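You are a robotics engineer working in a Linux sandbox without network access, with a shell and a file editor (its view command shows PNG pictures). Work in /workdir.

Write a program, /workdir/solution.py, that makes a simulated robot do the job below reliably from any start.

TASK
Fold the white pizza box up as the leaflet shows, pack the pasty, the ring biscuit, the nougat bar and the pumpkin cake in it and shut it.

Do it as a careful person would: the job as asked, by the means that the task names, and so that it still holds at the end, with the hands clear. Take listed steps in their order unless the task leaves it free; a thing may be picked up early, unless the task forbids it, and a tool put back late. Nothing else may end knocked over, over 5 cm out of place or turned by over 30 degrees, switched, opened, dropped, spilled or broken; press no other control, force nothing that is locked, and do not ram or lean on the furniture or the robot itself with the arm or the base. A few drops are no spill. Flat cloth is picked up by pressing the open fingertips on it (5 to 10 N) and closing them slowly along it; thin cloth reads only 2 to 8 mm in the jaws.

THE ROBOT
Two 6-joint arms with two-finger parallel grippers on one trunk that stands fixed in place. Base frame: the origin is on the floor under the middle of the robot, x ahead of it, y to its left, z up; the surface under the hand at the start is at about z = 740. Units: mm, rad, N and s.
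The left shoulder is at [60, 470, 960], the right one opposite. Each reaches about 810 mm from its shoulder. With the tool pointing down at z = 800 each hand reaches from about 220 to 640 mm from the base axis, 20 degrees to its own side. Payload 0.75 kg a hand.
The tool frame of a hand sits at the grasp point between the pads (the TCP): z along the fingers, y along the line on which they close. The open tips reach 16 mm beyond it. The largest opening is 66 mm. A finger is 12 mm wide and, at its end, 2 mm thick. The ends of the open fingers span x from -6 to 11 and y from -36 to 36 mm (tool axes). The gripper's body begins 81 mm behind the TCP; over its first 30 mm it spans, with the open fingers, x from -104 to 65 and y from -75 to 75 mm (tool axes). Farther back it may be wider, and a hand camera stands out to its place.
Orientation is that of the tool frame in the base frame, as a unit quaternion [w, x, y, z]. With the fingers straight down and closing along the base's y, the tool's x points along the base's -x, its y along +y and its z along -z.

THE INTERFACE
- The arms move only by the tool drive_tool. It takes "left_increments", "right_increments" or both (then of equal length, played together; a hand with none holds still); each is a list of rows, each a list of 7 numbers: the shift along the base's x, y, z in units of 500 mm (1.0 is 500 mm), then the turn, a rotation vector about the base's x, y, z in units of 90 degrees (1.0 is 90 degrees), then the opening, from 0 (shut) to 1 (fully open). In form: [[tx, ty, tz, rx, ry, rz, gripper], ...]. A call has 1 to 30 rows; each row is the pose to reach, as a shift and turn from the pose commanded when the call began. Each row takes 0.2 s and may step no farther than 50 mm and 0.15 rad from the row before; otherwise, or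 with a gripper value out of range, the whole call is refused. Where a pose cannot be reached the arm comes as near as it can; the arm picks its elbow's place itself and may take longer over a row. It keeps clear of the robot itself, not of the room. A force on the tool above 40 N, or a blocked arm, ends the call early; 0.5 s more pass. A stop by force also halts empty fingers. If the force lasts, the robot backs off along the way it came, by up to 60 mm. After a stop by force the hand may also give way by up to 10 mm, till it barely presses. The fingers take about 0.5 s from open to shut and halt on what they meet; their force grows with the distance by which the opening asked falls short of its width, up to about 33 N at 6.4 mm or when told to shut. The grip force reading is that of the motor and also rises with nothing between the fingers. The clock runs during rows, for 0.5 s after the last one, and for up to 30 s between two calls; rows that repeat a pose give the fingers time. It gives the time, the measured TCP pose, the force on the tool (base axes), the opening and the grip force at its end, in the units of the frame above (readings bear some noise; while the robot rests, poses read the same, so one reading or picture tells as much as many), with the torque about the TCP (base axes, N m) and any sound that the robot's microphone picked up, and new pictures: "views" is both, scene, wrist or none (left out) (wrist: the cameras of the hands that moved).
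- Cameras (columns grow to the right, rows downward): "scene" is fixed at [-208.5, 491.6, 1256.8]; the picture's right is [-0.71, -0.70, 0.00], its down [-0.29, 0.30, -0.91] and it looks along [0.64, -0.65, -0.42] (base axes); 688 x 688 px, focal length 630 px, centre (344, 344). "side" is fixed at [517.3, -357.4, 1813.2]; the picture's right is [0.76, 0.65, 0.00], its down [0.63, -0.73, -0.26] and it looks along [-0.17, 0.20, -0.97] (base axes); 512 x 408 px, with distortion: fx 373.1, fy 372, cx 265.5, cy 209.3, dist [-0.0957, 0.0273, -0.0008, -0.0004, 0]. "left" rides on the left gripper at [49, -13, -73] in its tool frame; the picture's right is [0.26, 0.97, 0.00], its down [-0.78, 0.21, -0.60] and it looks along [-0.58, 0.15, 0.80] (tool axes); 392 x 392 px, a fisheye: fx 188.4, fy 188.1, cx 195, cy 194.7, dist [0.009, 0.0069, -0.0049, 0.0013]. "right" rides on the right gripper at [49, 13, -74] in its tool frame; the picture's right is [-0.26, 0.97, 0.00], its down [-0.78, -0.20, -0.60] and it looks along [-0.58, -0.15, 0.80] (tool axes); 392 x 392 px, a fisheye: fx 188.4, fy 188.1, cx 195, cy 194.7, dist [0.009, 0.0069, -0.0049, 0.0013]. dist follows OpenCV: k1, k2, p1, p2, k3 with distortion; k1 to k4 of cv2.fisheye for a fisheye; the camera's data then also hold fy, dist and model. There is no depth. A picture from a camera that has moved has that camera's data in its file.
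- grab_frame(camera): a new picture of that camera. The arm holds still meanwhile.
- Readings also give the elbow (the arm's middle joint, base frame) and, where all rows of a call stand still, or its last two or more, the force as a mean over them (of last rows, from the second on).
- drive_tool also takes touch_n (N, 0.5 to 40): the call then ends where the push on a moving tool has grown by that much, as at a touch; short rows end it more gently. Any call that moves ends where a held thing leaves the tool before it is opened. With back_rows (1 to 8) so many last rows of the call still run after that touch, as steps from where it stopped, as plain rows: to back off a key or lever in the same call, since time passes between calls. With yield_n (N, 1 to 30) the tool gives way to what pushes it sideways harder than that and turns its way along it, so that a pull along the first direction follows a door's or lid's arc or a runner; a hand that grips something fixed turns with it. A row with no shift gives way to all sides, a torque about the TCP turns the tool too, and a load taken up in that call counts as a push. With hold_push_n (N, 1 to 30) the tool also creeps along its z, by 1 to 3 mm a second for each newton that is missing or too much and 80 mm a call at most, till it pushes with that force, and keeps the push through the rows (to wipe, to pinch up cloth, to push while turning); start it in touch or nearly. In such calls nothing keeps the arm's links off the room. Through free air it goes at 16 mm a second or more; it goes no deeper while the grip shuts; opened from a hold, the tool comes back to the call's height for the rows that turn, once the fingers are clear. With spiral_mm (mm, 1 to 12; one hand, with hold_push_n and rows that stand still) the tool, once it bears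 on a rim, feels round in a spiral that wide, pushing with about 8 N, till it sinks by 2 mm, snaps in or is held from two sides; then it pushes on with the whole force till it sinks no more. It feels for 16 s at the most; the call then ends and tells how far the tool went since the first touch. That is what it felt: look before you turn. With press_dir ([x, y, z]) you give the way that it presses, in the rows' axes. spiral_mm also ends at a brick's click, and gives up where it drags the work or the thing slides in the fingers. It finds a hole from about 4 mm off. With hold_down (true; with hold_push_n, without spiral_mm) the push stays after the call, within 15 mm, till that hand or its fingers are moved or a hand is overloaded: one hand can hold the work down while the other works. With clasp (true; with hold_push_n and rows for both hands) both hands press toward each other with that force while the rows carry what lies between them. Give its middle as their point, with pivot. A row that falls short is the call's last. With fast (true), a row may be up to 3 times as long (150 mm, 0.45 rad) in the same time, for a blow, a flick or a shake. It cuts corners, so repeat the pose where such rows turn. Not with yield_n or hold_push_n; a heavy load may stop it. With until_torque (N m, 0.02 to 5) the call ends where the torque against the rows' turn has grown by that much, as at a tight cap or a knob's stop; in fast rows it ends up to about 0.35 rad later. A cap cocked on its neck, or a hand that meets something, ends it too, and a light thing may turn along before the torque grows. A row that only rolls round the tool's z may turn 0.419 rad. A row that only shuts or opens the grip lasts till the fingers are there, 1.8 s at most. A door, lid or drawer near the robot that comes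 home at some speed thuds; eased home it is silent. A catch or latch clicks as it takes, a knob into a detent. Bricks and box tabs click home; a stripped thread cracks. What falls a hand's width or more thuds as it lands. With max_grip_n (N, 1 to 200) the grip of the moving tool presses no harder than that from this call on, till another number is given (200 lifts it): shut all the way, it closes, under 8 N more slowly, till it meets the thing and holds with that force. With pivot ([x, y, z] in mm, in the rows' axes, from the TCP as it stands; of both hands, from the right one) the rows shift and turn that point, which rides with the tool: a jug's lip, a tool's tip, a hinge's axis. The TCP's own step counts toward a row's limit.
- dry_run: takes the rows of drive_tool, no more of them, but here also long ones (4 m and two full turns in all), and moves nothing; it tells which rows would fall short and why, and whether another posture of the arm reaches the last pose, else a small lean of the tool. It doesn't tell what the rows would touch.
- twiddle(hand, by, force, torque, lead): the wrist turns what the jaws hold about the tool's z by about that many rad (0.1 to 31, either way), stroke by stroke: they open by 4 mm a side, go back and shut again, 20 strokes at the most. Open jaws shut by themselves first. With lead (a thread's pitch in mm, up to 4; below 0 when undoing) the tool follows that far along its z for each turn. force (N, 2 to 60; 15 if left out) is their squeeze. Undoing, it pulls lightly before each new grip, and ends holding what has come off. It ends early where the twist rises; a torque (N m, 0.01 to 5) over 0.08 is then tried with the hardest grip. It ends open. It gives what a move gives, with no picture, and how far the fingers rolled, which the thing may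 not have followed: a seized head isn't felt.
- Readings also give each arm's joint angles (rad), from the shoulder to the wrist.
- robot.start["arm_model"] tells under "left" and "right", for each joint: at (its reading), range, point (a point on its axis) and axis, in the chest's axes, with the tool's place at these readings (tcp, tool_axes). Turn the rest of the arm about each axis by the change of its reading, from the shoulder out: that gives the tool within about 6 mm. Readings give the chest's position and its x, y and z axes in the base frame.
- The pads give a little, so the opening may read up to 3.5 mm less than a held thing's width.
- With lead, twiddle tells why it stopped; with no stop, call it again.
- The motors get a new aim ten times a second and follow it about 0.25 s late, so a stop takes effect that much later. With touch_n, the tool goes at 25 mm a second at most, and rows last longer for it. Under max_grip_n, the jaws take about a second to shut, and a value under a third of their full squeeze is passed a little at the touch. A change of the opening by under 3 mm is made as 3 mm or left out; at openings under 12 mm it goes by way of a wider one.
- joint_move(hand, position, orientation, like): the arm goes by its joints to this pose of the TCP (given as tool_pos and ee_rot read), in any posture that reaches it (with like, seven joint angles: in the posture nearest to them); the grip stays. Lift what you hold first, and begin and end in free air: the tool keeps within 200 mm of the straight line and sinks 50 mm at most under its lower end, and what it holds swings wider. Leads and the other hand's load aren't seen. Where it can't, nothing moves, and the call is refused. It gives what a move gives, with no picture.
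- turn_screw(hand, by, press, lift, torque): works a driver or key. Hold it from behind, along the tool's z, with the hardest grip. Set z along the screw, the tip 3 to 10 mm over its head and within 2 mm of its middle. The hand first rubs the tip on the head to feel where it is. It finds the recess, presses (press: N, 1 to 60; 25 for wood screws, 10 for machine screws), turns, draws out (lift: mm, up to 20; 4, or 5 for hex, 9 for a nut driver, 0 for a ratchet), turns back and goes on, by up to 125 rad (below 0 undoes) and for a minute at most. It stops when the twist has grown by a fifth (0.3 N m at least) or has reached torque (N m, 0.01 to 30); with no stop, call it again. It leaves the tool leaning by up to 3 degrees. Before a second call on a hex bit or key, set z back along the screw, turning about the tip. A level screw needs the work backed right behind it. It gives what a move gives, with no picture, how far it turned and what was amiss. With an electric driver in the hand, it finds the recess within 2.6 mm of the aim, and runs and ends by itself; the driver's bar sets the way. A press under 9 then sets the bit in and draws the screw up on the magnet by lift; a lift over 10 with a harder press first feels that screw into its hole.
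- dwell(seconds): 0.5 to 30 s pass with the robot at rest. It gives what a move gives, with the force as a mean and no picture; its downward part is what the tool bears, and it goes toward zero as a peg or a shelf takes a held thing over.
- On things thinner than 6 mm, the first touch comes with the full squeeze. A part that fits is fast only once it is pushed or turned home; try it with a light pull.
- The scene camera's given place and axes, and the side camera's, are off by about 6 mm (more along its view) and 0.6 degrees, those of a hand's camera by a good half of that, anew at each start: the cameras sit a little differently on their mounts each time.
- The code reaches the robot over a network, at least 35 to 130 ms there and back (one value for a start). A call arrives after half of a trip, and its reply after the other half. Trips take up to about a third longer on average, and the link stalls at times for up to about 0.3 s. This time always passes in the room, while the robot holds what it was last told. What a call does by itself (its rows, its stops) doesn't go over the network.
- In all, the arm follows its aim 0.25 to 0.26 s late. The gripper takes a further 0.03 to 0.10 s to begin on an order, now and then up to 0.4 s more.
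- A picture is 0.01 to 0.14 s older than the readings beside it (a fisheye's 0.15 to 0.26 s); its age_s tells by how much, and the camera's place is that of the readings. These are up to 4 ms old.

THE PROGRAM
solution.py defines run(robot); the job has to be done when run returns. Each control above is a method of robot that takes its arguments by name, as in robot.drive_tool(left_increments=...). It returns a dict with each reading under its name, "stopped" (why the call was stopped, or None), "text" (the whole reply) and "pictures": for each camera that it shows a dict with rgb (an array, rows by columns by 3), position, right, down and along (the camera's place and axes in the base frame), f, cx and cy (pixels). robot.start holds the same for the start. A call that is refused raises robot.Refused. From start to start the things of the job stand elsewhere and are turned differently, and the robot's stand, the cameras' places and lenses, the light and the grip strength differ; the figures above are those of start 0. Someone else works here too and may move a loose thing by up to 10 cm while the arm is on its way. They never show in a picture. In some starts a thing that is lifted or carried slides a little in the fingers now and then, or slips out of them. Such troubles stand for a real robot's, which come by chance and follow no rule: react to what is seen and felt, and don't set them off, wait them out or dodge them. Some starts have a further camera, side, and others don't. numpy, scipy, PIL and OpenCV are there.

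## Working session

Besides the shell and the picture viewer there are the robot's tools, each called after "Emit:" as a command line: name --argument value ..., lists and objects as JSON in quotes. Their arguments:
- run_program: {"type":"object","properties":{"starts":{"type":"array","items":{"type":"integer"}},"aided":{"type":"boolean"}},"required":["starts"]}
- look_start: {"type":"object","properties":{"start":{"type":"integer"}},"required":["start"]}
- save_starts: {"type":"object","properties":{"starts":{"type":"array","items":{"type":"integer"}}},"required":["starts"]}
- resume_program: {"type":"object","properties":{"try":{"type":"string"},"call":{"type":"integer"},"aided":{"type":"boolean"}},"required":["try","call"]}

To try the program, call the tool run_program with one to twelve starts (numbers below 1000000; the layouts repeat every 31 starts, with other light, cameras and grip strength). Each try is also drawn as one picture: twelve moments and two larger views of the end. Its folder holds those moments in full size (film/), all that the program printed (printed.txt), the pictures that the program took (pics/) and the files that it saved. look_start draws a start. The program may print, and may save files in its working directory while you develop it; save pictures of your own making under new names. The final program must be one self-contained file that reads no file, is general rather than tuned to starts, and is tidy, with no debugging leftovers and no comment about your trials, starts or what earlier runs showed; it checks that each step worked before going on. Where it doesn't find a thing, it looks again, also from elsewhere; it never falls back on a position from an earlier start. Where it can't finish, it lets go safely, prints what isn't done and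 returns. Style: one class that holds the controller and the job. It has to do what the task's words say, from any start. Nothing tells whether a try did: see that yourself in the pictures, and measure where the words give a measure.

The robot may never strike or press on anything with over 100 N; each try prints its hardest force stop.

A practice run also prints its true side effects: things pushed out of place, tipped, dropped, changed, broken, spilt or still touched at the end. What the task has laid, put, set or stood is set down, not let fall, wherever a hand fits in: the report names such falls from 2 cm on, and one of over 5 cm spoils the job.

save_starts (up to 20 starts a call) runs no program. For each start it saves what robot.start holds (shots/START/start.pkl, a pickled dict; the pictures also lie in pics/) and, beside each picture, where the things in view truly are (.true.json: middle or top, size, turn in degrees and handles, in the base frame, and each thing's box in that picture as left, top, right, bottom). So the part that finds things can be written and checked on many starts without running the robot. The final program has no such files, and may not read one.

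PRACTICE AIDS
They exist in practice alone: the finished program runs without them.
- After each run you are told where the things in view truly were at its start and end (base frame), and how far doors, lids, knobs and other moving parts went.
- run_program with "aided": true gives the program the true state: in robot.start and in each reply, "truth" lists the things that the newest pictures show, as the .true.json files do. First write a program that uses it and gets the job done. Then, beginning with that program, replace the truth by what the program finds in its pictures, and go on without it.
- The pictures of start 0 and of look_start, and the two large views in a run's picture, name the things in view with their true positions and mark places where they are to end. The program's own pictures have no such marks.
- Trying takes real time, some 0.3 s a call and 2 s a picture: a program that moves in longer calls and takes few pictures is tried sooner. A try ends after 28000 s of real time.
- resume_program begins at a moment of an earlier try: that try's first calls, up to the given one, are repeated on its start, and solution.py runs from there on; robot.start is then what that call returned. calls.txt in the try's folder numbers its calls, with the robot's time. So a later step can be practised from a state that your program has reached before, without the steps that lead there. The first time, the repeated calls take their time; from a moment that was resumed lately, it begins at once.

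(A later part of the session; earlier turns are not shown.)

```bash
cd /workdir; cat dev/p_plan.py; cat dev/har.py; cat dev/vis.py
```

```text
    # ------------------------------------------------------------ finding room for the work

    def off_tray(self, points):
        """How far points (last but one axis) keep from the tray."""
        return (np.abs(apply(inv(self.tray), points)) - [TRAY[0] / 2, TRAY[1] / 2, 14]).max(-1).min(-1)

    def off_leaflet(self, points):
        """How far points keep from the leaflet, which leans back."""
        x, y, z = np.moveaxis(apply(inv(self.leaflet), points), -1, 0)
        return np.maximum(0.45 * z - x, np.abs(y) - LEAFLET / 2).min(-1)

    def room_for_box(self, boxes, overhang):
        """The room that the box has at each of these places, if it may stand out over the table's edge so far."""
        rim = rim_points(np.eye(4), self.angles, RIM_PANEL, lifted(RIM_POINT, 1))[::7]
        points = apply_all(boxes, rim)
        bearing = apply_all(boxes, lifted([[-90, 90], [-90, -320]], 0))[..., 0].min(1) - self.edge + overhang
        platform = np.where(rim[:, 2] > 15, points[..., 0] - PLATFORM_FRONT - 18, np.inf).min(1)
        return np.minimum.reduce([self.off_tray(points) - 6, self.off_leaflet(points) - 6, bearing, platform])

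    def room_for_hand(self, hand, boxes, poses):
        """The room and reach that a hand has for poses in the box's frame, at each of these places of the box."""
        outline = np.vstack([apply(T, hand_points(OPEN, 2)) for T in poses])
        points = apply_all(boxes, outline)
        tools = boxes[:, None] @ np.array(poses)
        wrists = tools[..., :3, 3] - HAND * tools[..., :3, 2] - SHOULDER[hand]
        platform = np.where(points[..., 2] < PLATFORM_TOP + 22, points[..., 0] - PLATFORM_FRONT - 26, np.inf).min(1)
        bent = 150 * (wrist_bend(wrists, tools[..., :3, 2]).min(1) - 0.2)
        return np.minimum.reduce([self.off_leaflet(points) - 6, platform, 588 - norm(wrists, axis=2).max(1), bent])

    def handy(self, hand, poses):
        """Whether a hand has the reach and the room for poses in the base frame."""
        return self.best_way(hand, np.eye(4), {0: poses})[0] > -5

    def best_way(self, hand, box, ways):
        """Of several lists of poses in the box's frame, the one that suits a hand best: its room and its key."""
        best = (-np.inf, -np.inf, None)
        for key, poses in ways.items():
            path = [box @ T for T in poses]
            strain = self.strain(hand, path)
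            if np.isfinite(strain):
                room = min(self.room_for_hand(hand, box[None], poses)[0], 200 * self.slack(hand, path) - 12)
                best = max(best, (min(room, 12) - strain, room, key), key=lambda item: item[0])
        return best[1:]

    def room_here(self, work, overhang=0):
        """The room for some work, given as each hand's ways of doing it, with the box where it is."""
        return min(self.room_for_box(self.box[None], overhang)[0] + 6,
                   *(self.best_way(hand, self.box, ways)[0] for hand, ways in work.items()))

    def better_place(self, work, overhang=0):
        """The room at a better place for some work, and the way and the grip that take the box there; or None."""
        walls = [name for name in ('front wall', 'left side', 'right side') if self.angles.get(name, 0) > 65]
        turns = [heading(self.box), *(range(-30, 31, 5) if walls else [])]
        places = np.array(list(product(range(270, 531, 10), range(-340, 21, 12), turns)))
        boxes = np.array([planar(*place, TABLE) for place in places])
        room = np.minimum.reduce([self.room_for_box(boxes, overhang)] + [
            np.max([self.room_for_hand(hand, boxes, poses) for poses in ways.values()], 0) for hand, ways in work.items()])
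        worth = np.minimum(room, 14) - 0.05 * norm((places - HOME) * [1, 1, 4], axis=1)
        present, tightest = self.room_here(work, overhang), min(self.room_for_box(self.box[None], overhang)[0], 0) - 5
        pinches = {(name, turn): pinching(name, turn) for name in walls for turn in (1, -1)}
        drags = {(None, turn): straddling('front wall', 140, turn, 0, 60) for turn in (1, -1) if not self.packed}
        for i in np.argsort(-worth)[:300]:
            way = [self.box] + between(self.box, boxes[i], 14, 0.04)
            if (room[i] < present + 3 or self.room_for_box(np.array(way), overhang).min() < tightest
                    or any(self.best_way(hand, boxes[i], ways)[0] < min(room[i] - 1, 10) for hand, ways in work.items())):
                continue
            moves = [inv(self.box) @ box for box in way[::3] + way[-1:]]
            for grips in (pinches, drags if places[i, 2] == turns[0] else {}):
                margin, grip = self.best_way('right', self.box, {key: [M @ T for M in moves] for key, T in grips.items()})
                if margin > -5:
                    return room[i], way, grip
        return None

    def prospect(self, work, overhang=0):
        """How promising some work is: by the room that can be made for it, then by the room that there is."""
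        room = self.room_here(work, overhang)
        return min(max(room, (self.better_place(work, overhang) or [room])[0]), 8) + (room > 0)

    def make_room(self, focus, overhang=0, **work):
        """Finds the box and, if need be, slides it to where the hands can work. Returns the right hand's best way."""
        for count in range(4):
            self.locate(focus)
            room = self.room_here(work, overhang)
            better = self.better_place(work, overhang) if room < (-3 * count or self.wary) else None
            if better:
                self.say(f'move {self.box[:2, 3].round()} {heading(self.box):.0f} {better[1][-1][:2, 3]} {heading(better[1][-1]):.0f} {better[2][0]}')
                self.slide(better[1], *better[2])
            elif room > -12:
                return self.best_way('right', self.box, work['right'])[1] if 'right' in work else None
        raise Trouble('there is no room to work at the box')

    def slide(self, way, wall, turn):
        """Takes the box along a way: by a wall or, while it is flat, with the fingertips pressed on its base."""
        hand, start = 'right', self.box
        if wall:
            def at(box, z=0):
                return box @ pinching(wall, turn, z)

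            wide = np.interp(self.angles[wall], [66, 86], [48, 28])
            self.travel(hand, at(start, 55), wide)
            self.line(hand, at(start), wide, learn=True)
            self.line(hand, at(start), 0, hold=3, onward=True, max_grip_n=16)
            self.follow(hand, [at(box) for box in way + way[-1:]])
            self.line(hand, at(way[-1]), wide, hold=2, onward=True)
        else:
            def at(box, z=0):
                return box @ straddling('front wall', 140, turn, 0, 60, z)

            self.land(hand, partial(at, start), 60, 12)
            self.follow(hand, [at(box) for box in way + way[-1:]], press=12)
        self.box = way[-1]
        self.leave(hand, partial(at, self.box), 55)
"""dev harness round packer.Packer"""
from packer import *
import packer,pickle,time,traceback,base
np.set_printoptions(precision=1,suppress=True,linewidth=200)
OUTF=None
def say(*a,brief=True):
    global OUTF
    if OUTF is None: OUTF=open('out.txt','w'),open('full.txt','w')
    for f in OUTF[not brief:]: print(*a,file=f,flush=True)
def detail(*a): say(*a,brief=False)
SHORT={'left side':'Ls','right side':'Rs','left front ear':'Lf','right front ear':'Rf','left back ear':'Lb','right back ear':'Rb','front wall':'F','wall top':'A','inner wall':'B','back wall':'K','lid':'L','left lid wing':'Lw','right lid wing':'Rw','lid flap':'P'}
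def SHOW(n):
    for k,v in(('side',('Ls','Rs','Lf','Lb','Rf','Rb')),('ear',('Ls','Rs','Lf','Lb','Rf','Rb')),('top',('F','A','B')),('front wall',('F','A','B','Ls','Rs','Lf','Rf')),('inner',('F','A','B','Ls','Rs','Lf','Rf'))):
        if k in n: return v
    return ('K','L','P','Lw','Rw')
class Dev(Packer):
    show=();snap=True;heard=''
    def __init__(s,robot,state=None):
        Dev.last=s;s.truth={};s.n=0;s.log=[];s.states={}
        if state:
            s.robot=robot;s.now={};s.unsure=set();s.__dict__.update(pickle.load(open(f'/workdir/runs/{state[0]}/states.pkl','rb'))[state[1]]);s.note(robot.start)
        else: super().__init__(robot)
    def note(s,r):
        super().note(r)
        for t in r.get('truth',[]): s.truth[t['name']]=t
        if 'truth' in r: s.fresh={t['name']:t for t in r['truth']}
    def call(s,control,**k):
        r=super().call(control,**k);s.n+=1
        if r.get('stopped'): say('STOP',s.n,r['stopped'][11:].split('(the read')[0].split(';')[0].replace('the force on the tool passed its limit','F').replace('the held thing left the tool','slip'))
        for l in r.get('text','').split('\n'):
            if 'short' in l or 'reach' in l or 'sound' in l or 'hear' in l or 'microphone' in l: say('TEXT',s.n,l.replace('out of reach, approached as far as the arm can','')[:130])
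        return r
    def picture(s,name):
        p,c=super().picture(name)
        s.log.append(dict(name=name,p=p,cam=c,n=s.n,q={h:s.joints(h) for h in SIGN},tool={h:s.tool(h) for h in SIGN},gap={h:s.gap(h) for h in SIGN},truth=dict(s.truth),box=s.box,angles=dict(s.angles)));return p,c
    def mark(s,tag):
        s.states[s.n]=pickle.loads(pickle.dumps({k:v for k,v in s.__dict__.items() if k not in('robot','log','states','show')}));A=s.tangles();say('#',tag,s.n,f"t{s.now['t']:.0f}",*[f'{v}{A.get(k,0):.0f}' for k,v in SHORT.items() if v in s.show])
    def tangles(s): return {n[16:]:t['now'] for n,t in s.truth.items() if 'now' in t}
    def tbox(s):
        F=getattr(s,'fresh',s.truth);W='white pizza box'
        if W not in F: return base.true_box(s.truth)
        b=F[W];a=rad((b['yaw'])%360-180);P=[[0,0]];Q=[b['centre'][:2]]
        for n,(par,pt,ax,_) in PANELS.items():
            t=F.get(W+' '+n)
            if t and (par=='base' or (abs(t['pivot'][2]-741)<.5 and n in('lid','lid flap','wall top','inner wall'))): P.append(pt);Q.append(t['pivot'][:2])
        P=np.array(P,float);Q=np.array(Q,float);p=P-P.mean(0);q=(Q-Q.mean(0))@rz(a)[:2,:2]
        a+=(p[:,0]*q[:,1]-p[:,1]*q[:,0]).sum()/((p*p).sum()+57**2)
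        return pose(rz(a),[*(Q.mean(0)-rz(a)[:2,:2]@P.mean(0)),TABLE])
    def st(s,tag,hand='right',K=np.eye(4),flip=None):
        if 'white pizza box' not in s.truth: return detail(tag,s.gap(hand),s.now[hand+'_force'])
        b=s.tbox();A=s.tangles();T=inv(b@K)@s.tool(hand);g=s.gap(hand);a,c=sorted([apply(T,TIP+[0,k*g/2,0]) for k in(1,-1)],key=lambda p:p[0])
        detail(tag,a,c,'g',g,s.now[hand+'_grip_force'],'F',np.round(s.now[hand+'_force']),' '.join(f'{v}{A.get(k,0):.0f}'+'?'*('white pizza box '+k not in s.fresh) for k,v in SHORT.items() if v in s.show),'box',b[:2,3],round(heading(b)))
    def say(s,*a): say(*a)
    def gauge(s):
        G=s.tbox()@inv(s.box)
        for k in SIGN: s.errors[k][6:12]=untwist(G@twist(s.errors[k][6:12]));s.aim[k]=s.tool(k)
        s.box=s.tbox();s.tray=G@s.tray;s.leaflet=G@s.leaflet;s.edge+=apply(G,[s.edge,-200,TABLE])[0]-s.edge
    def locate(s,focus=None):
        fresh=set()
        if focus is not None:
            s.park('left')
            for T in s.overviews(focus)[:2]:
                s.travel('right',T,OPEN);s.picture('right');s.log[-1].update(focus=focus,doubt=dict(s.doubt));fresh|=set(s.fresh)
            for e in s.log[-2:]: e.update(truth=dict(s.truth),fresh=fresh,tbox=s.tbox())
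        s.box=s.tbox();s.angles.update({k:v for k,v in s.tangles().items() if ('white pizza box '+k in fresh or focus is None) and (abs(v)>.5 or k in s.angles)})
        s.doubt={k:3 for k in s.angles}
    def go(s,first='',last=None):
        on=not first
        for name,f in s.steps():
            on=on or first in name
            if on:
                s.show=SHOW(name);detail('==',name);s.attempt(f);s.mark(''.join(w[:3].title() for w in name.split() if w!='the'))
                if last and last in name: return
    def find_food(s,name):
        s.cur=name;t=s.truth[name];s.foods[name]=planar(*t['centre'][:2],t['yaw'],t['foot_top_z'][0]);return s.foods[name]
    def find_foods(s):
        s.seek_tray([])
        for n in FOODS: s.find_food(n)
    def food(s,tag):
        t=s.truth[s.cur];T=s.tool('left');detail(tag,'tip',apply(T,TIP),'lean',round(deg(np.arccos(-T[2,2]))),'g',s.gap('left'),s.now['left_grip_force'],'F',np.round(s.now['left_force']),t['centre'],t['yaw'],t['tilt'],'?'*(s.cur not in s.fresh),'inbox',apply(inv(s.box),t['centre']))
    def tell(s,tag,hand,name): s.st(tag,hand,crease(name))
    def save(s): pickle.dump(s.log,open('log.pkl','wb'));pickle.dump(s.states,open('states.pkl','wb'))
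def main(f):
    def run(robot):
        try: f(robot)
        except Trouble as e: say('TROUBLE',Dev.last.n,e,[f.name for f in traceback.extract_tb(e.__traceback__)][3:])
        except Exception: say(traceback.format_exc()[-600:])
        finally: Dev.last.save()
    return run
def adopt(robot,state):
    """a Dev from a state of the old framework (start 1, true gauge)"""
    import ctl
    c=Dev(robot,('036_start1',48));G=c.tbox0=base.true_box(pickle.load(open('/workdir/runs/036_start1/states.pkl','rb'))[48]['truth'])@inv(c.box)
    d=pickle.load(open(f'/workdir/runs/{state[0]}/states.pkl','rb'))[state[1]]
    c.truth=d['truth'];c.now.update(d['r']);c.note(robot.start);c.n=d['n']
    for h in SIGN: c.errors[h][6:12]=untwist(G@twist(c.errors[h][6:12]))
    c.command['right']=d['cmd']['right'];c.opening['right']=d['g']['right'];c.aim['right']=c.tool('right');c.bias['right']=d['bias']['right']
    c.synchronise('left');c.box=c.tbox();return c
from har import *
import pickle,glob
def pairs(run):
    L=pickle.load(open(f'/workdir/runs/{run}/log.pkl','rb'));E=[e for e in L if 'tbox' in e and 'focus' in e]
    out=[];i=0
    while i<len(E):
        j=i+1
        while j<len(E) and E[j]['fresh'] is E[i]['fresh']: j+=1
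        out.append(E[i:j]);i=j
    return out
def tang(e): return {n[16:]:t['now'] for n,t in e['truth'].items() if 'now' in t}
def draw(e,box,A):
    im=cv2.resize(np.ascontiguousarray(e['p']['rgb']),None,fx=1,fy=1)
    _,_,px,_=silhouette(e['p'],inv(e['cam'])@box,A)
    for x,y in px: im[int(y+.5),int(x+.5)]=(255,0,0)
    return im
if __name__=='__main__':
    P=pairs('094_start1');print(len(P))
    ims=[draw(P[i][0],P[i][0]['tbox'],tang(P[i][0])) for i in np.linspace(2,len(P)-1,12).astype(int)]
    cv2.imwrite('/tmp/m.png',np.vstack([np.hstack(ims[i:i+4]) for i in (0,4,8)])[...,::-1])
```

```bash
cd /workdir; cat dev/p_job.py
```

```text
    # ------------------------------------------------------------ working at a crease

    def land(self, hand, at, opening, force, high=75):
        """Sets a fingertip down and presses it on; at(height) gives the poses."""
        self.travel(hand, at(high), opening)
        self.line(hand, at(7), opening, step=18, learn=True)
        self.settle(hand, at(6))
        self.follow(hand, [at(z) for z in (3, 0, -1.5, -1.5, 0, 0)], press=np.array([0, 0, 0, 0, 0.6, 1]) * force)

    def leave(self, hand, at, high=75):
        self.follow(hand, [at(2), at(4), at(6)] + between(at(6), at(high), 25, 0.1))
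        if hand in self.unsure:
            self.synchronise(hand)

    def work(self, at, way, force=PRESS, grip=15, pace=1.0):
        """Takes the right hand through (lean, opening) pairs with one fingertip pressed on; at gives the poses."""
        steps = [way[0]] * 3
        for a, b in zip(way, way[1:]):
            n = int(np.abs(np.subtract(a, b)).max() / 4.5 / pace) + 1
            steps += list(np.linspace(a, b, n + 1)[1:])
        path = [at(*step) for step in steps[1:] + steps[-1:]]
        self.follow('right', path, [step[1] for step in steps], press=force, max_grip_n=grip)

    def on_box(self, poses, *fixed, **options):
        """The function poses, with its first arguments fixed and its results taken from the box to the base frame."""
        return lambda *rest: self.box @ poses(*fixed, *rest, **options)

    def stroke(self, name, at, length, inside, squeeze, peak):
        """Pinches a low panel's edge against the pressed fingertip and rolls the hand, which bends the crease.

        Returns the lean and the opening that the hand ends with.
        """
        hand, first, rest = 'right', -1.9, rad(max(self.angles[name], 0))
        flat = rest < rad(4)
        height, out = length * np.sin(rest), length * np.cos(rest)
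        width = inside + out + height * np.tan(rad(first - 6))
        self.follow(hand, [at(first, width)] * 6, [width - (7 if flat else 3)] * 6, press=PRESS, onward=True,
                    max_grip_n=10 if flat else squeeze)
        self.tell(f'close {width:.1f}', hand, name)
        gap = max(self.gap(hand), width - (4 if flat else 1))
        inside = max(inside + gap + 0.7 - width, 2)
        ahead = 0 if flat else np.arctan2(height, inside + out) - rad(first)

        def span(lean):
            a = ahead + rad(lean)
            return (inside * np.cos(a) + np.sqrt(length**2 - (inside * np.sin(a)) ** 2)) * np.cos(ahead)

        top = min(48, deg(np.arctan2(length * np.sin(rad(peak)), inside + length * np.cos(rad(peak))) - ahead) - 6)
        parts = [(np.linspace(first, top, 17)[1:], squeeze)]
        if flat:
            parts = [(first + np.cumsum([0.4, 0.4, 0.5, 0.5, 0.7, 0.9, 1.1, 1.3, 1.5, 1.5, 1.5, 1.7, 2]), 10),
                     (np.arange(14, 49, 2.0), squeeze)][:1 + (peak > 30)]
        for leans, grip in parts:
            widths = gap + span(leans) - span(first)
            self.follow(hand, [at(*step) for step in zip(leans, widths)], [widths[-1] - (6 if flat else 4)] * len(leans),
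                        press=PRESS, onward=True, max_grip_n=grip)
            self.tell(f'roll {leans[-1]:.0f} {widths[-1]:.1f}', hand, name)
            if self.gap(hand) < widths[-1] - 4.5:
                break
        self.expect(name, deg(rest) + 15, 18)
        return leans[-1], self.gap(hand)

    def pry(self):
        """Breaks the outer wall's top crease and spares the inner one next to it.

        The right hand only lifts the edge a little and holds the card down; a finger of the left one raises it.
        """
        name = 'wall top'
        for _ in range(5):
            self.make_room((0, 100), right={0: [steadying(7, lean, OPEN) for lean in (-2, 19)]},
                           left={0: [scooping(*step) for step in ((95, 70), (42, 6), (3, 44))]})
            rest = self.angles.setdefault(name, 0.0)
            if rest > 24:
                return
            inside = 62 - 55.1 * np.cos(rad(rest))
            at, scoop = self.on_box(steadying, inside), self.on_box(scooping)
            self.land('right', partial(at, -1.9, OPEN), OPEN, PRESS)
            self.travel('left', scoop(95, 70), OPEN)
            self.line('left', scoop(68, 19), learn=True)
            self.settle('left', scoop(65, 15))
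            grip = self.stroke(name, at, 55.1, inside, 8, 26) if rest < 15 else (-1.9, OPEN)
            if grip[0] < 8:
                self.work(at, [grip, (12, grip[1])])
            self.follow('left', [scoop(*step) for step in ((60, 9), (56, 6), (51, 5), (46, 5), (43, 6), (42, 9))], press=0)
            self.tell('under', 'left', name)
            self.work(at, [(max(grip[0], 12), grip[1]), (13, OPEN), (19, OPEN)], EASY)
            for x, z in ((40, 17), (38, 24), (31, 32), (22, 38), (11, 42), (3, 44)):
                self.line('left', scoop(x, z), step=3, press=0, onward=True)
                self.tell(f'scoop {x} {z}', 'left', name)
            self.call('dwell', seconds=2)
            self.follow('left', [scoop(*step) for step in ((15, 42), (32, 38), (50, 34), (70, 40), (95, 80), (120, 130))],
                        onward=True)
            self.work(at, [(19, OPEN), (-1, OPEN)], EASY)
            self.leave('right', partial(at, -1, OPEN))
            self.expect(name, 38, 18)
        raise Trouble(f'the {name} does not come up')

    def sweep(self, name, at, length, inside, peak, hold):
        """Closes the outer finger under a half-raised panel and leans over with it, up to an angle."""
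        way = [(-1, OPEN)]
        for angle in np.linspace(self.angles[name], peak, 8):
            lean = np.interp(angle, [64, 103, 145, 172], [-1, 38, 38, 20])
            way.append((lean, min(pushing_gap(length, inside, angle, lean), OPEN)))
        self.work(at, way, grip=10)
        if hold:
            self.call('dwell', seconds=hold)
        self.tell(f'swept {way[-1][1]:.1f}', 'right', name)
        self.work(at, [way[-1], (np.interp(peak, [72, 111], [-1, 34]), min(way[-1][1] + 18, OPEN)), (-1, OPEN)], EASY)
        self.expect(name, max(self.angles[name], springback(peak)), 15)

    def fold(self, name, length, peak, least, hold=0, squeeze=5):
        """Bends a panel up from the table and on to a peak angle, till it springs back to no less than least."""
        before, focus, swept = -90, apply(crease(name), [-45, 0, 0])[:2], False
        for _ in range(12):
            turn = self.make_room(focus, right=folding(name, length))
            rest = self.angles.setdefault(name, 0.0)
            if rest > least - swept:
                return
            peak += swept * min(1.5 * (least + 1 - rest), 4)
            squeeze, before = squeeze + (rest < before + 5), rest
            inside = min(62 - length * np.cos(rad(rest)), length - 2, 45)
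            swept = rest >= 34 and (peak <= 115 + inside or inside > length - 7)
            at = self.on_box(straddling, name, inside, turn)
            slant, high = 0.3 * (name == 'front wall' and rest < 10), 100 if name == 'front wall' else 75
            self.land('right', partial(self.on_box(straddling, name, inside, turn, slant=slant), -1.9, OPEN), OPEN, PRESS, high)
            self.tell(f'down {inside:.1f} rest {rest:.0f}', 'right', name)
            if rest < 34:
                lean, gap = self.stroke(name, at, length, inside, squeeze, peak)
                self.work(at, [(lean, gap), (max(lean - 14, 0), min(gap + 9, OPEN)), (-1, OPEN)], EASY)
            else:
                self.sweep(name, at, length, inside, peak if swept else 115 + inside, hold * swept)
            self.leave('right', partial(at, -1, OPEN), high)
        raise Trouble(f'the {name} does not come up')

    def nudge(self, name):
        """Pushes a side wall upright again."""
        ways = {turn: [straddling(name, 32, turn, lean, 50) for lean in (-2, 16, 24, 32)] for turn in (1, -1)}
        at = self.on_box(straddling, name, 32, self.make_room((0, 0), right=ways))
        self.land('right', partial(at, -1, OPEN), OPEN, PRESS)
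        self.sweep(name, at, WALL, 32, 97, 2)
        self.leave('right', partial(at, -1, OPEN))
        self.expect(name, 82, 8)

    def swing_ear(self, name, way):
        """Swings an ear in with one fingertip, turning about the other, which is pressed on the wall beside it."""
        ways = {turn: [at_ear(name, turn, *step) for step in way] for turn in (1, -1)}
        turn = self.make_room(apply(crease(name), [0, 0, 0])[:2] * [0.3, 0.8], right=ways)
        at, splay, high = self.on_box(at_ear, name, turn), -self.angles.get(name, 0) - 4, 75
        if splay > 0:
            wide, high = self.on_box(at_ear, name, turn, out=min(8 + 0.6 * splay, 30)), 7
            self.land('right', partial(wide, *way[0]), OPEN, PRESS)
            self.work(wide, [way[0], (-5, 8), way[0]], grip=20)
            self.follow('right', [wide(*way[0], z) for z in (2, 4, 7)])
        self.land('right', partial(at, *way[0]), way[0][1], PRESS, high)
        self.tell('ear down', 'right', 'front wall')
        for leg in zip(way, way[1:]):
            self.work(at, leg, grip=20, pace=0.8)
        self.call('dwell', seconds=4)
        self.tell('ear peak', 'right', 'front wall')
        self.work(at, [way[-1], (60, 12)], EASY, 20)
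        self.leave('right', partial(at, 60, 12))
        self.expect(name, 87, 20)

    def roll_over(self):
        """The right hand stands the front wall up, the left one hooks the inner wall down, the right one shuts it."""
        name = 'front wall'
        self.make_room((0, 50), right={0: [caging(32, -1, OPEN), caging(32, 45, 56), caging(4, 0, 6)]},
                       left={0: [hooking(-48, 84, OPEN), hooking(-48, 42, OPEN), hooking(-23, 14, 29)]})
        start = min(67 - 51.7 * np.cos(rad(self.angles[name])), 32)
        cage, hook = self.on_box(caging), self.on_box(hooking)

        def holding(lean, angle, inside=start):
            return lean, min(pushing_gap(51.7, inside, angle, lean), OPEN)

        self.land('right', lambda z: cage(start - np.clip(0.3 * (z - 8), 0, 10), -1, OPEN, z), OPEN, PRESS, high=100)
        self.tell('down', 'right', name)
        self.work(partial(cage, start), [(-1, OPEN), holding(0, 58), holding(8, 68), holding(22, 76), holding(35, 82),
                                         holding(45, 85)], 17, 10)
        self.tell('held', 'right', name)
        self.travel('left', hook(-30, 120, OPEN), OPEN, over=130)
        self.line('left', hook(-48, 84, OPEN), learn=True)
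        self.settle('left', hook(-48, 80, OPEN))
        beyond, force = np.zeros(3), 0
        for x, z, opening in ((-48, 64, 66), (-48, 52, 66), (-48, 45, 66), (-47, 39, 64), (-45, 33, 59), (-42, 28, 53),
                              (-37, 23, 45), (-30, 19, 37), (-25, 16, 31), (-23, 15, 29)):
            T = hook(x, z, opening)
            self.line('left', pose(p=beyond) @ T, opening, step=5, hold=1, press=force, onward=True, max_grip_n=20)
            lag = (self.tool('left') - T)[:3, 3]
            beyond[:2], force = np.clip(beyond - 0.5 * lag, -12, 12)[:2], np.clip(1.4 * (lag[2] - 2), 1, 17)
            self.tell(f'{x} {z} {force:.0f}', 'left', name)
        if lag[2] > 22:
            raise Trouble('the inner wall does not go down')
        steps = [(inside, *holding(45, 87, inside)) for inside in np.linspace(start, 36, 5)]
        self.follow('right', [cage(*step) for step in steps], [step[2] for step in steps], press=4, onward=True)
        self.work(partial(cage, 36), [holding(lean, 88, 36) for lean in (45, 30, 15, 0)], 10)
        self.tell('upright', 'right', name)
        steps = ((-27, 18, 40), (-30, 26, 46), (-28, 36, 52), (-24, 48, 54), (-18, 64, 54), (-8, 90, 54), (20, 140, 54))
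        self.follow('left', [hook(*step) for step in steps], [step[2] for step in steps], onward=True)
        self.park('left')
        self.tell('left away', 'right', name)
        for inside in (29, 23, 18, 14):
            self.line('right', cage(inside, 0, inside + 1.5), inside + 1.5, step=3, hold=1, press=4, onward=True,
                      max_grip_n=20)
            self.tell(f'a {inside}', 'right', name)
        self.click(cage)

    def click(self, cage):
        """Squeezes the doubled front wall and rocks it, until its tabs drop into their slots."""
        for lean in (0, -3, -6, 0, None, 0, 5, 10, 0, None, 0, -6, 0, None, 0, -9, 0, 7, 0, None):
            gap = self.gap('right')
            if lean is None:
                self.line('right', cage(gap + 5, 0, gap + 8), gap + 8, step=2, hold=3, press=2, onward=True)
            else:
                T = cage(gap * np.cos(rad(lean)) - 2, lean, gap, max(-gap * np.sin(rad(lean)), 0))
                self.line('right', T, 0, step=3, hold=2, press=2, onward=True, max_grip_n=200)
            self.tell(f'r {lean}', 'right', 'front wall')
            if not lean and 'click' in self.heard:
                break
        self.line('right', cage(17, 0, 30, 1), 30, hold=2, onward=True)
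        self.leave('right', partial(cage, 17, 0, 30))

    def lock_front(self):
        if 'click' not in self.heard:
            self.roll_over()
        if 'click' not in self.heard:
            raise Trouble('the tabs of the inner wall did not click')
        for name in PANELS:
            if name in ('front wall', 'wall top', 'inner wall') or 'side' in name or 'front ear' in name:
                self.expect(name, 89.5, 1)

    def raise_back(self):
        """Lifts the lid by a wing, which bends the back wall up, while the left hand holds the box down."""
        self.make_room((0, -60), right={0: [holding_wing(0), holding_wing(85)]}, left={0: [holding_side()]})
        wing, side = self.on_box(holding_wing), self.on_box(holding_side)
        self.travel('right', wing(0, 55), 34)
        self.travel('left', side(60), 34, over=130)
        for hand, T, grip in (('left', side(), 20), ('right', wing(0), 18)):
            self.line(hand, T, 34, learn=True)
            self.settle(hand, T)
            self.line(hand, T, 0, hold=3, onward=True, max_grip_n=grip)
        self.follow('left', [side()] * 3, press=[4, 8, 12], onward=True)
        for angle in (10, 20, 32, 45, 60, 75, 85):
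            self.line('right', wing(angle), onward=True, step=4)
            self.tell(f'{angle}', 'right', 'back wall')
        self.call('dwell', seconds=3)
        self.follow('right', [wing(angle) for angle in range(85, 49, -5)], onward=True)
        self.line('right', wing(50), 34, hold=2, onward=True)
        self.leave('right', partial(wing, 50), 60)
        self.follow('left', [side()] * 3, press=[8, 4, 0], onward=True)
        self.line('left', side(), 34, hold=2, onward=True)
        self.leave('left', side, 60)
        self.park('left')
        self.expect('back wall', 26, 15)
        self.expect('lid', 10, 15)

    # ------------------------------------------------------------ packing

    def plan_grasp(self, name, food):
        """Poses, as upright as can be, in which the left hand takes a food and lays it in its place; or None."""
        length, width, _, _ = FOODS[name]
        for lean in (0, 10, -10, 16, -16, 21, -21, 26, -26, 30, -30):
            takes = [food @ planar(0, 0, a) @ holding_food(lean) for a in range(0, 360, 180 if length > width else 20)]
            takes, lays = ([T for T in poses if self.handy('left', [T, raised(T, 72)])]
                           for poses in (takes, [self.box @ T for T in laying(name, lean)]))
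            if takes and lays:
                return min(product(takes, lays), key=lambda pair: self.strain('left', pair))
        return None

    def slide_tray(self, shift):
        """Slides the tray with the left fingertips pressed on a free spot near its middle."""
        self.park('right')
        tray, move = self.tray, planar(*shift, 0)
        spots = apply(tray, lifted(list(product(range(-120, 121, 10), range(-60, 61, 10))), 0))
        for spot in sorted(spots, key=lambda spot: norm(spot - tray[:3, 3])):
            if any((np.abs(apply(inv(food), spot))[:2] < np.divide(FOODS[name][:2], 2) + 24).all()
                   for name, food in self.foods.items()):
                continue
            for turn in (1, -1):
                T = planar(*spot[:2], deg(np.arctan2(*(SHOULDER['left'] - spot)[1::-1])), TABLE) @ abreast(
                    0, 0, TRAY_FLOOR, 25, turn)
                if self.handy('left', [raised(T, 60), T, move @ T]):
                    self.land('left', partial(raised, T), 12, 10, 60)
                    self.follow('left', between(T, move @ T, 8, 1) + [move @ T], press=10)
                    self.leave('left', partial(raised, move @ T), 60)
                    self.tray, self.drawn = move @ tray, self.drawn + shift
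                    self.foods = {name: move @ food for name, food in self.foods.items()}
                    self.say('tray', spot, shift, self.tray[:2, 3], self.truth['baking sheet']['centre'], self.truth['baking sheet']['yaw'])
                    return
        raise Trouble('the tray is out of reach')

    def draw_tray(self, angles=(0, 15, 30, 45, 60), least=30):
        """Draws the tray toward the left arm, turning off by the first of these angles that keeps it in the clear."""
        way = max(((SHOULDER['left'] - food[:3, 3])[:2] for food in self.foods.values()), key=norm)
        rim = dense(apply(self.box, rectangle(2 * HALF_WIDTH, 2 * HALF_LENGTH)))
        for angle in angles:
            shift = rz(-rad(angle))[:2, :2] @ unit(way) * np.clip(norm(way) - 590, least, 130)
            if self.off_tray(rim - [*shift, 0]) > 8 and self.tray[0, 3] + shift[0] > self.edge + 90:
                break
        self.slide_tray(shift)

    def pack(self, name):
        """Moves a food from where it lies to its place in the box."""
        hand, width = 'left', FOODS[name][1]
        wide = min(width + 18, OPEN)
        for _ in range(3):
            plan = self.plan_grasp(name, self.find_food(name))
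            if plan:
                break
            self.draw_tray()
        take, lay = plan
        self.travel(hand, raised(take, 50), wide)
        self.picture(hand)
        self.line(hand, raised(take, 22), learn=True)
        self.settle(hand, raised(take, 20))
        self.line(hand, take, step=8, learn=True)
        self.line(hand, take, 0, hold=6, onward=True, max_grip_n=SOFT_GRIP)
        self.food(f'{name} gripped')
        lay = raised(lay, (self.tool(hand) - take)[2, 3])
        self.travel(hand, raised(lay, 70), over=92)
        self.picture(hand)
        self.food('over')
        self.line(hand, raised(lay, 8), step=12, learn=True)
        self.line(hand, raised(lay, -1), step=3, onward=True)
        self.line(hand, raised(lay, -1), self.gap(hand) + 8, hold=2, onward=True)
        self.follow(hand, [raised(lay, z) for z in (3, 10, 25, 45, 70)], onward=True)
        self.picture(hand)
        self.food('left')
        del self.foods[name]
        self.packed.add(name)

    def bring_near(self):
        """Brings the box within the left hand's reach; the tray may have to give way."""
        ways = {sign: [T for name, food in FOODS.items() for T in laying(name, sign * (30 if food[3][1] < 0 else 21))
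                       if T[1, 2] < 0] for sign in (1, -1)}
        self.find_foods()
        self.locate((0, 0))
        if self.prospect({'left': ways}, 45) < 3:
            self.draw_tray((35, 50), 130)
        self.make_room((0, 0), 45, left=ways)
        self.park('right')

    def put_tray_back(self):
        """Takes the box out of the way and slides the tray to where it was."""
        if norm(self.drawn) > 20:
            present, self.tray = self.tray, planar(*-self.drawn, 0) @ self.tray
            try:
                self.make_room((0, 0), right={0: [pose(DOWN, [0, 0, 100])]})
            finally:
                self.tray = present
        while norm(self.drawn) > 20:
            self.slide_tray(-self.drawn / np.ceil(norm(self.drawn) / 135))

    # ------------------------------------------------------------ shutting

    def gape(self):
        """By how many degrees the lid is open, going by the right fingertip that lies on it."""
        tips = [TIP + [0, side * OPEN / 2, 0] for side in (1, -1)]
        _, y, z = max(apply(inv(self.box) @ self.tool('right'), tips), key=lambda tip: tip[2])
        return 1.07 * deg(np.arctan2(z - 54.2, y + HALF_LENGTH))

    def tuck_flap(self, behind):
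        """The left hand bends the flap in and keeps it so, while the right one lowers the lid till the flap is inside."""
        before, flap = self.on_box(before_wall), self.on_box(on_flap)
        heights = iter(np.arange(71.5, 45, -1.5))

        def lower(gape):
            while self.gape() > gape:
                z = next(heights, None)
                if z is None:
                    raise Trouble('the lid does not go down')
                self.line('right', behind(-45, z), step=1, onward=True, hold=1, press=0)
            return self.gape()

        gape = lower(26)
        self.follow('left', [before(*step) for step in ((15, 45), (30, 65), (36, 92), (30, 15 + 4.2 * gape))]
                    + [flap(gape, 52, 10)], [40] * 5, onward=True)
        self.settle('left', flap(gape, 52, 10))
        self.follow('left', [flap(gape, bend) for bend in (*range(56, 105, 6), 106, 106)], onward=True, press=0)
        self.tell(f'bent {gape:.0f}', 'left', 'front wall')
        while gape > 11.5:
            self.line('left', flap(gape, 106, 3, 27), step=3, onward=True, hold=1, press=0)
            gape = lower(gape - 1.5)
            self.tell(f'{gape:.0f}', 'left', 'front wall')
        self.follow('left', [before(*step) for step in ((-7, 64), (0, 66), (10, 72), (25, 85))], onward=True)
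        self.tell('left away', 'left', 'front wall')

    def shut(self):
        """The right hand swings the lid over; the left one stops the box from sliding, then guides the flap in."""
        way = [(250, 85, -45), (225, 90, -45), (205, 100, -45), (185, 112, -45), (165, 125, -47), (140, 140, -50),
               (115, 152, -54), (95, 160, -58), (75, 166, -60), (62, 135, -60), (48, 100, -60), (34, 72, -58),
               (24, 72, -54), (14, 72, -50), (6, 72, -47), (0, 72, -45)]
        ways = {turn: [behind_lid(turn, *step) for step in ((265, 170), *way[::4], way[10], (-43, 72))] for turn in (1, -1)}
        turn = self.make_room((0, 0), right=ways, left={0: [before_wall(4, 36, 40), on_flap(28, 55), on_flap(12, 104)]})
        behind, before = self.on_box(behind_lid, turn), self.on_box(before_wall)
        self.travel('right', behind(265, 170), OPEN, over=250)
        self.travel('left', before(16, 70, 40), 60)
        self.line('left', before(14, 40, 40))
        self.line('left', before(4, 36, 40), learn=True)
        self.line('right', behind(*way[0]))
        self.expect('back wall', 60, 30)
        self.expect('lid', 40, 30)
        self.follow('right', [behind(*step) for step in way[1:]], onward=True)
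        self.line('right', behind(-43, 73), step=3, onward=True, hold=1)
        self.tell('swung', 'right', 'back wall')
        self.tuck_flap(behind)
        for lean, z, force in ((-38, 57, 2), (-30, 53, 5), (-30, 52, 10)):
            self.line('right', behind(2 - OPEN * np.cos(rad(lean)), z, lean), step=3, onward=True, hold=2, press=force)
        self.call('dwell', seconds=6)
        self.tell('pressed', 'right', 'back wall')
        self.follow('right', [behind(-55 + 0.5 * z, 53 + z, -30) for z in (0, 2, 4, 7, 10, 20, 40, 60, 90, 120)], onward=True)
        self.park('left')
        for name in ('back wall', 'lid', 'lid flap'):
            self.expect(name, 90, 10)

    # ------------------------------------------------------------ the job

    def steps(self):
        """The steps of the job in their order, each with its name."""
        sides = sorted(('left side', 'right side'), key=lambda side: -self.prospect({'right': folding(side, WALL)}))
        for side in sides:
            yield f'folding the {side} up', partial(self.fold, side, WALL, 143, 80, 10)
        for ear in ('left front ear', 'left back ear', 'right front ear', 'right back ear'):
            yield f'folding the {ear} in', partial(self.swing_ear, ear, EAR_SWING)
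        yield 'prying the top of the front wall up', self.pry
        yield 'creasing the top of the front wall', partial(self.fold, 'wall top', 55.1, 155, 79, 5, 4)
        for side in sides:
            yield f'standing the {side} upright', partial(self.nudge, side)
        yield 'folding the front wall up', partial(self.fold, 'front wall', 51.7, 81, 36, 3, 4)
        yield 'rolling the inner wall over', self.lock_front
        for ear in ('left back ear', 'right back ear'):
            yield f'pressing the {ear} in', partial(self.swing_ear, ear, EAR_PRESS)
        for wing in ('left lid wing', 'right lid wing'):
            yield f'folding the {wing} in', partial(self.fold, wing, 43.9, 168, 89, 4)
        yield 'folding the lid flap in', partial(self.fold, 'lid flap', 42, 118, 51)
        yield 'raising the back wall', self.raise_back
        yield 'bringing the box within reach', self.bring_near
        for name in sorted(self.foods, key=lambda name: norm(self.foods[name][:3, 3] - SHOULDER['left'])):
            yield f'packing the {name}', partial(self.pack, name)
        yield 'putting the tray back', self.put_tray_back
        yield 'shutting the lid', self.shut

    def attempt(self, step):
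        """Does a step, beginning it again where it goes wrong."""
        for left in (2, 1, 0):
            self.wary = 10 - 5 * left
            try:
                return step()
            except Trouble as trouble:
                self.say('again', self.n, trouble)
                for hand in SIGN:
                    self.escape(hand)
                if not left:
                    raise
```

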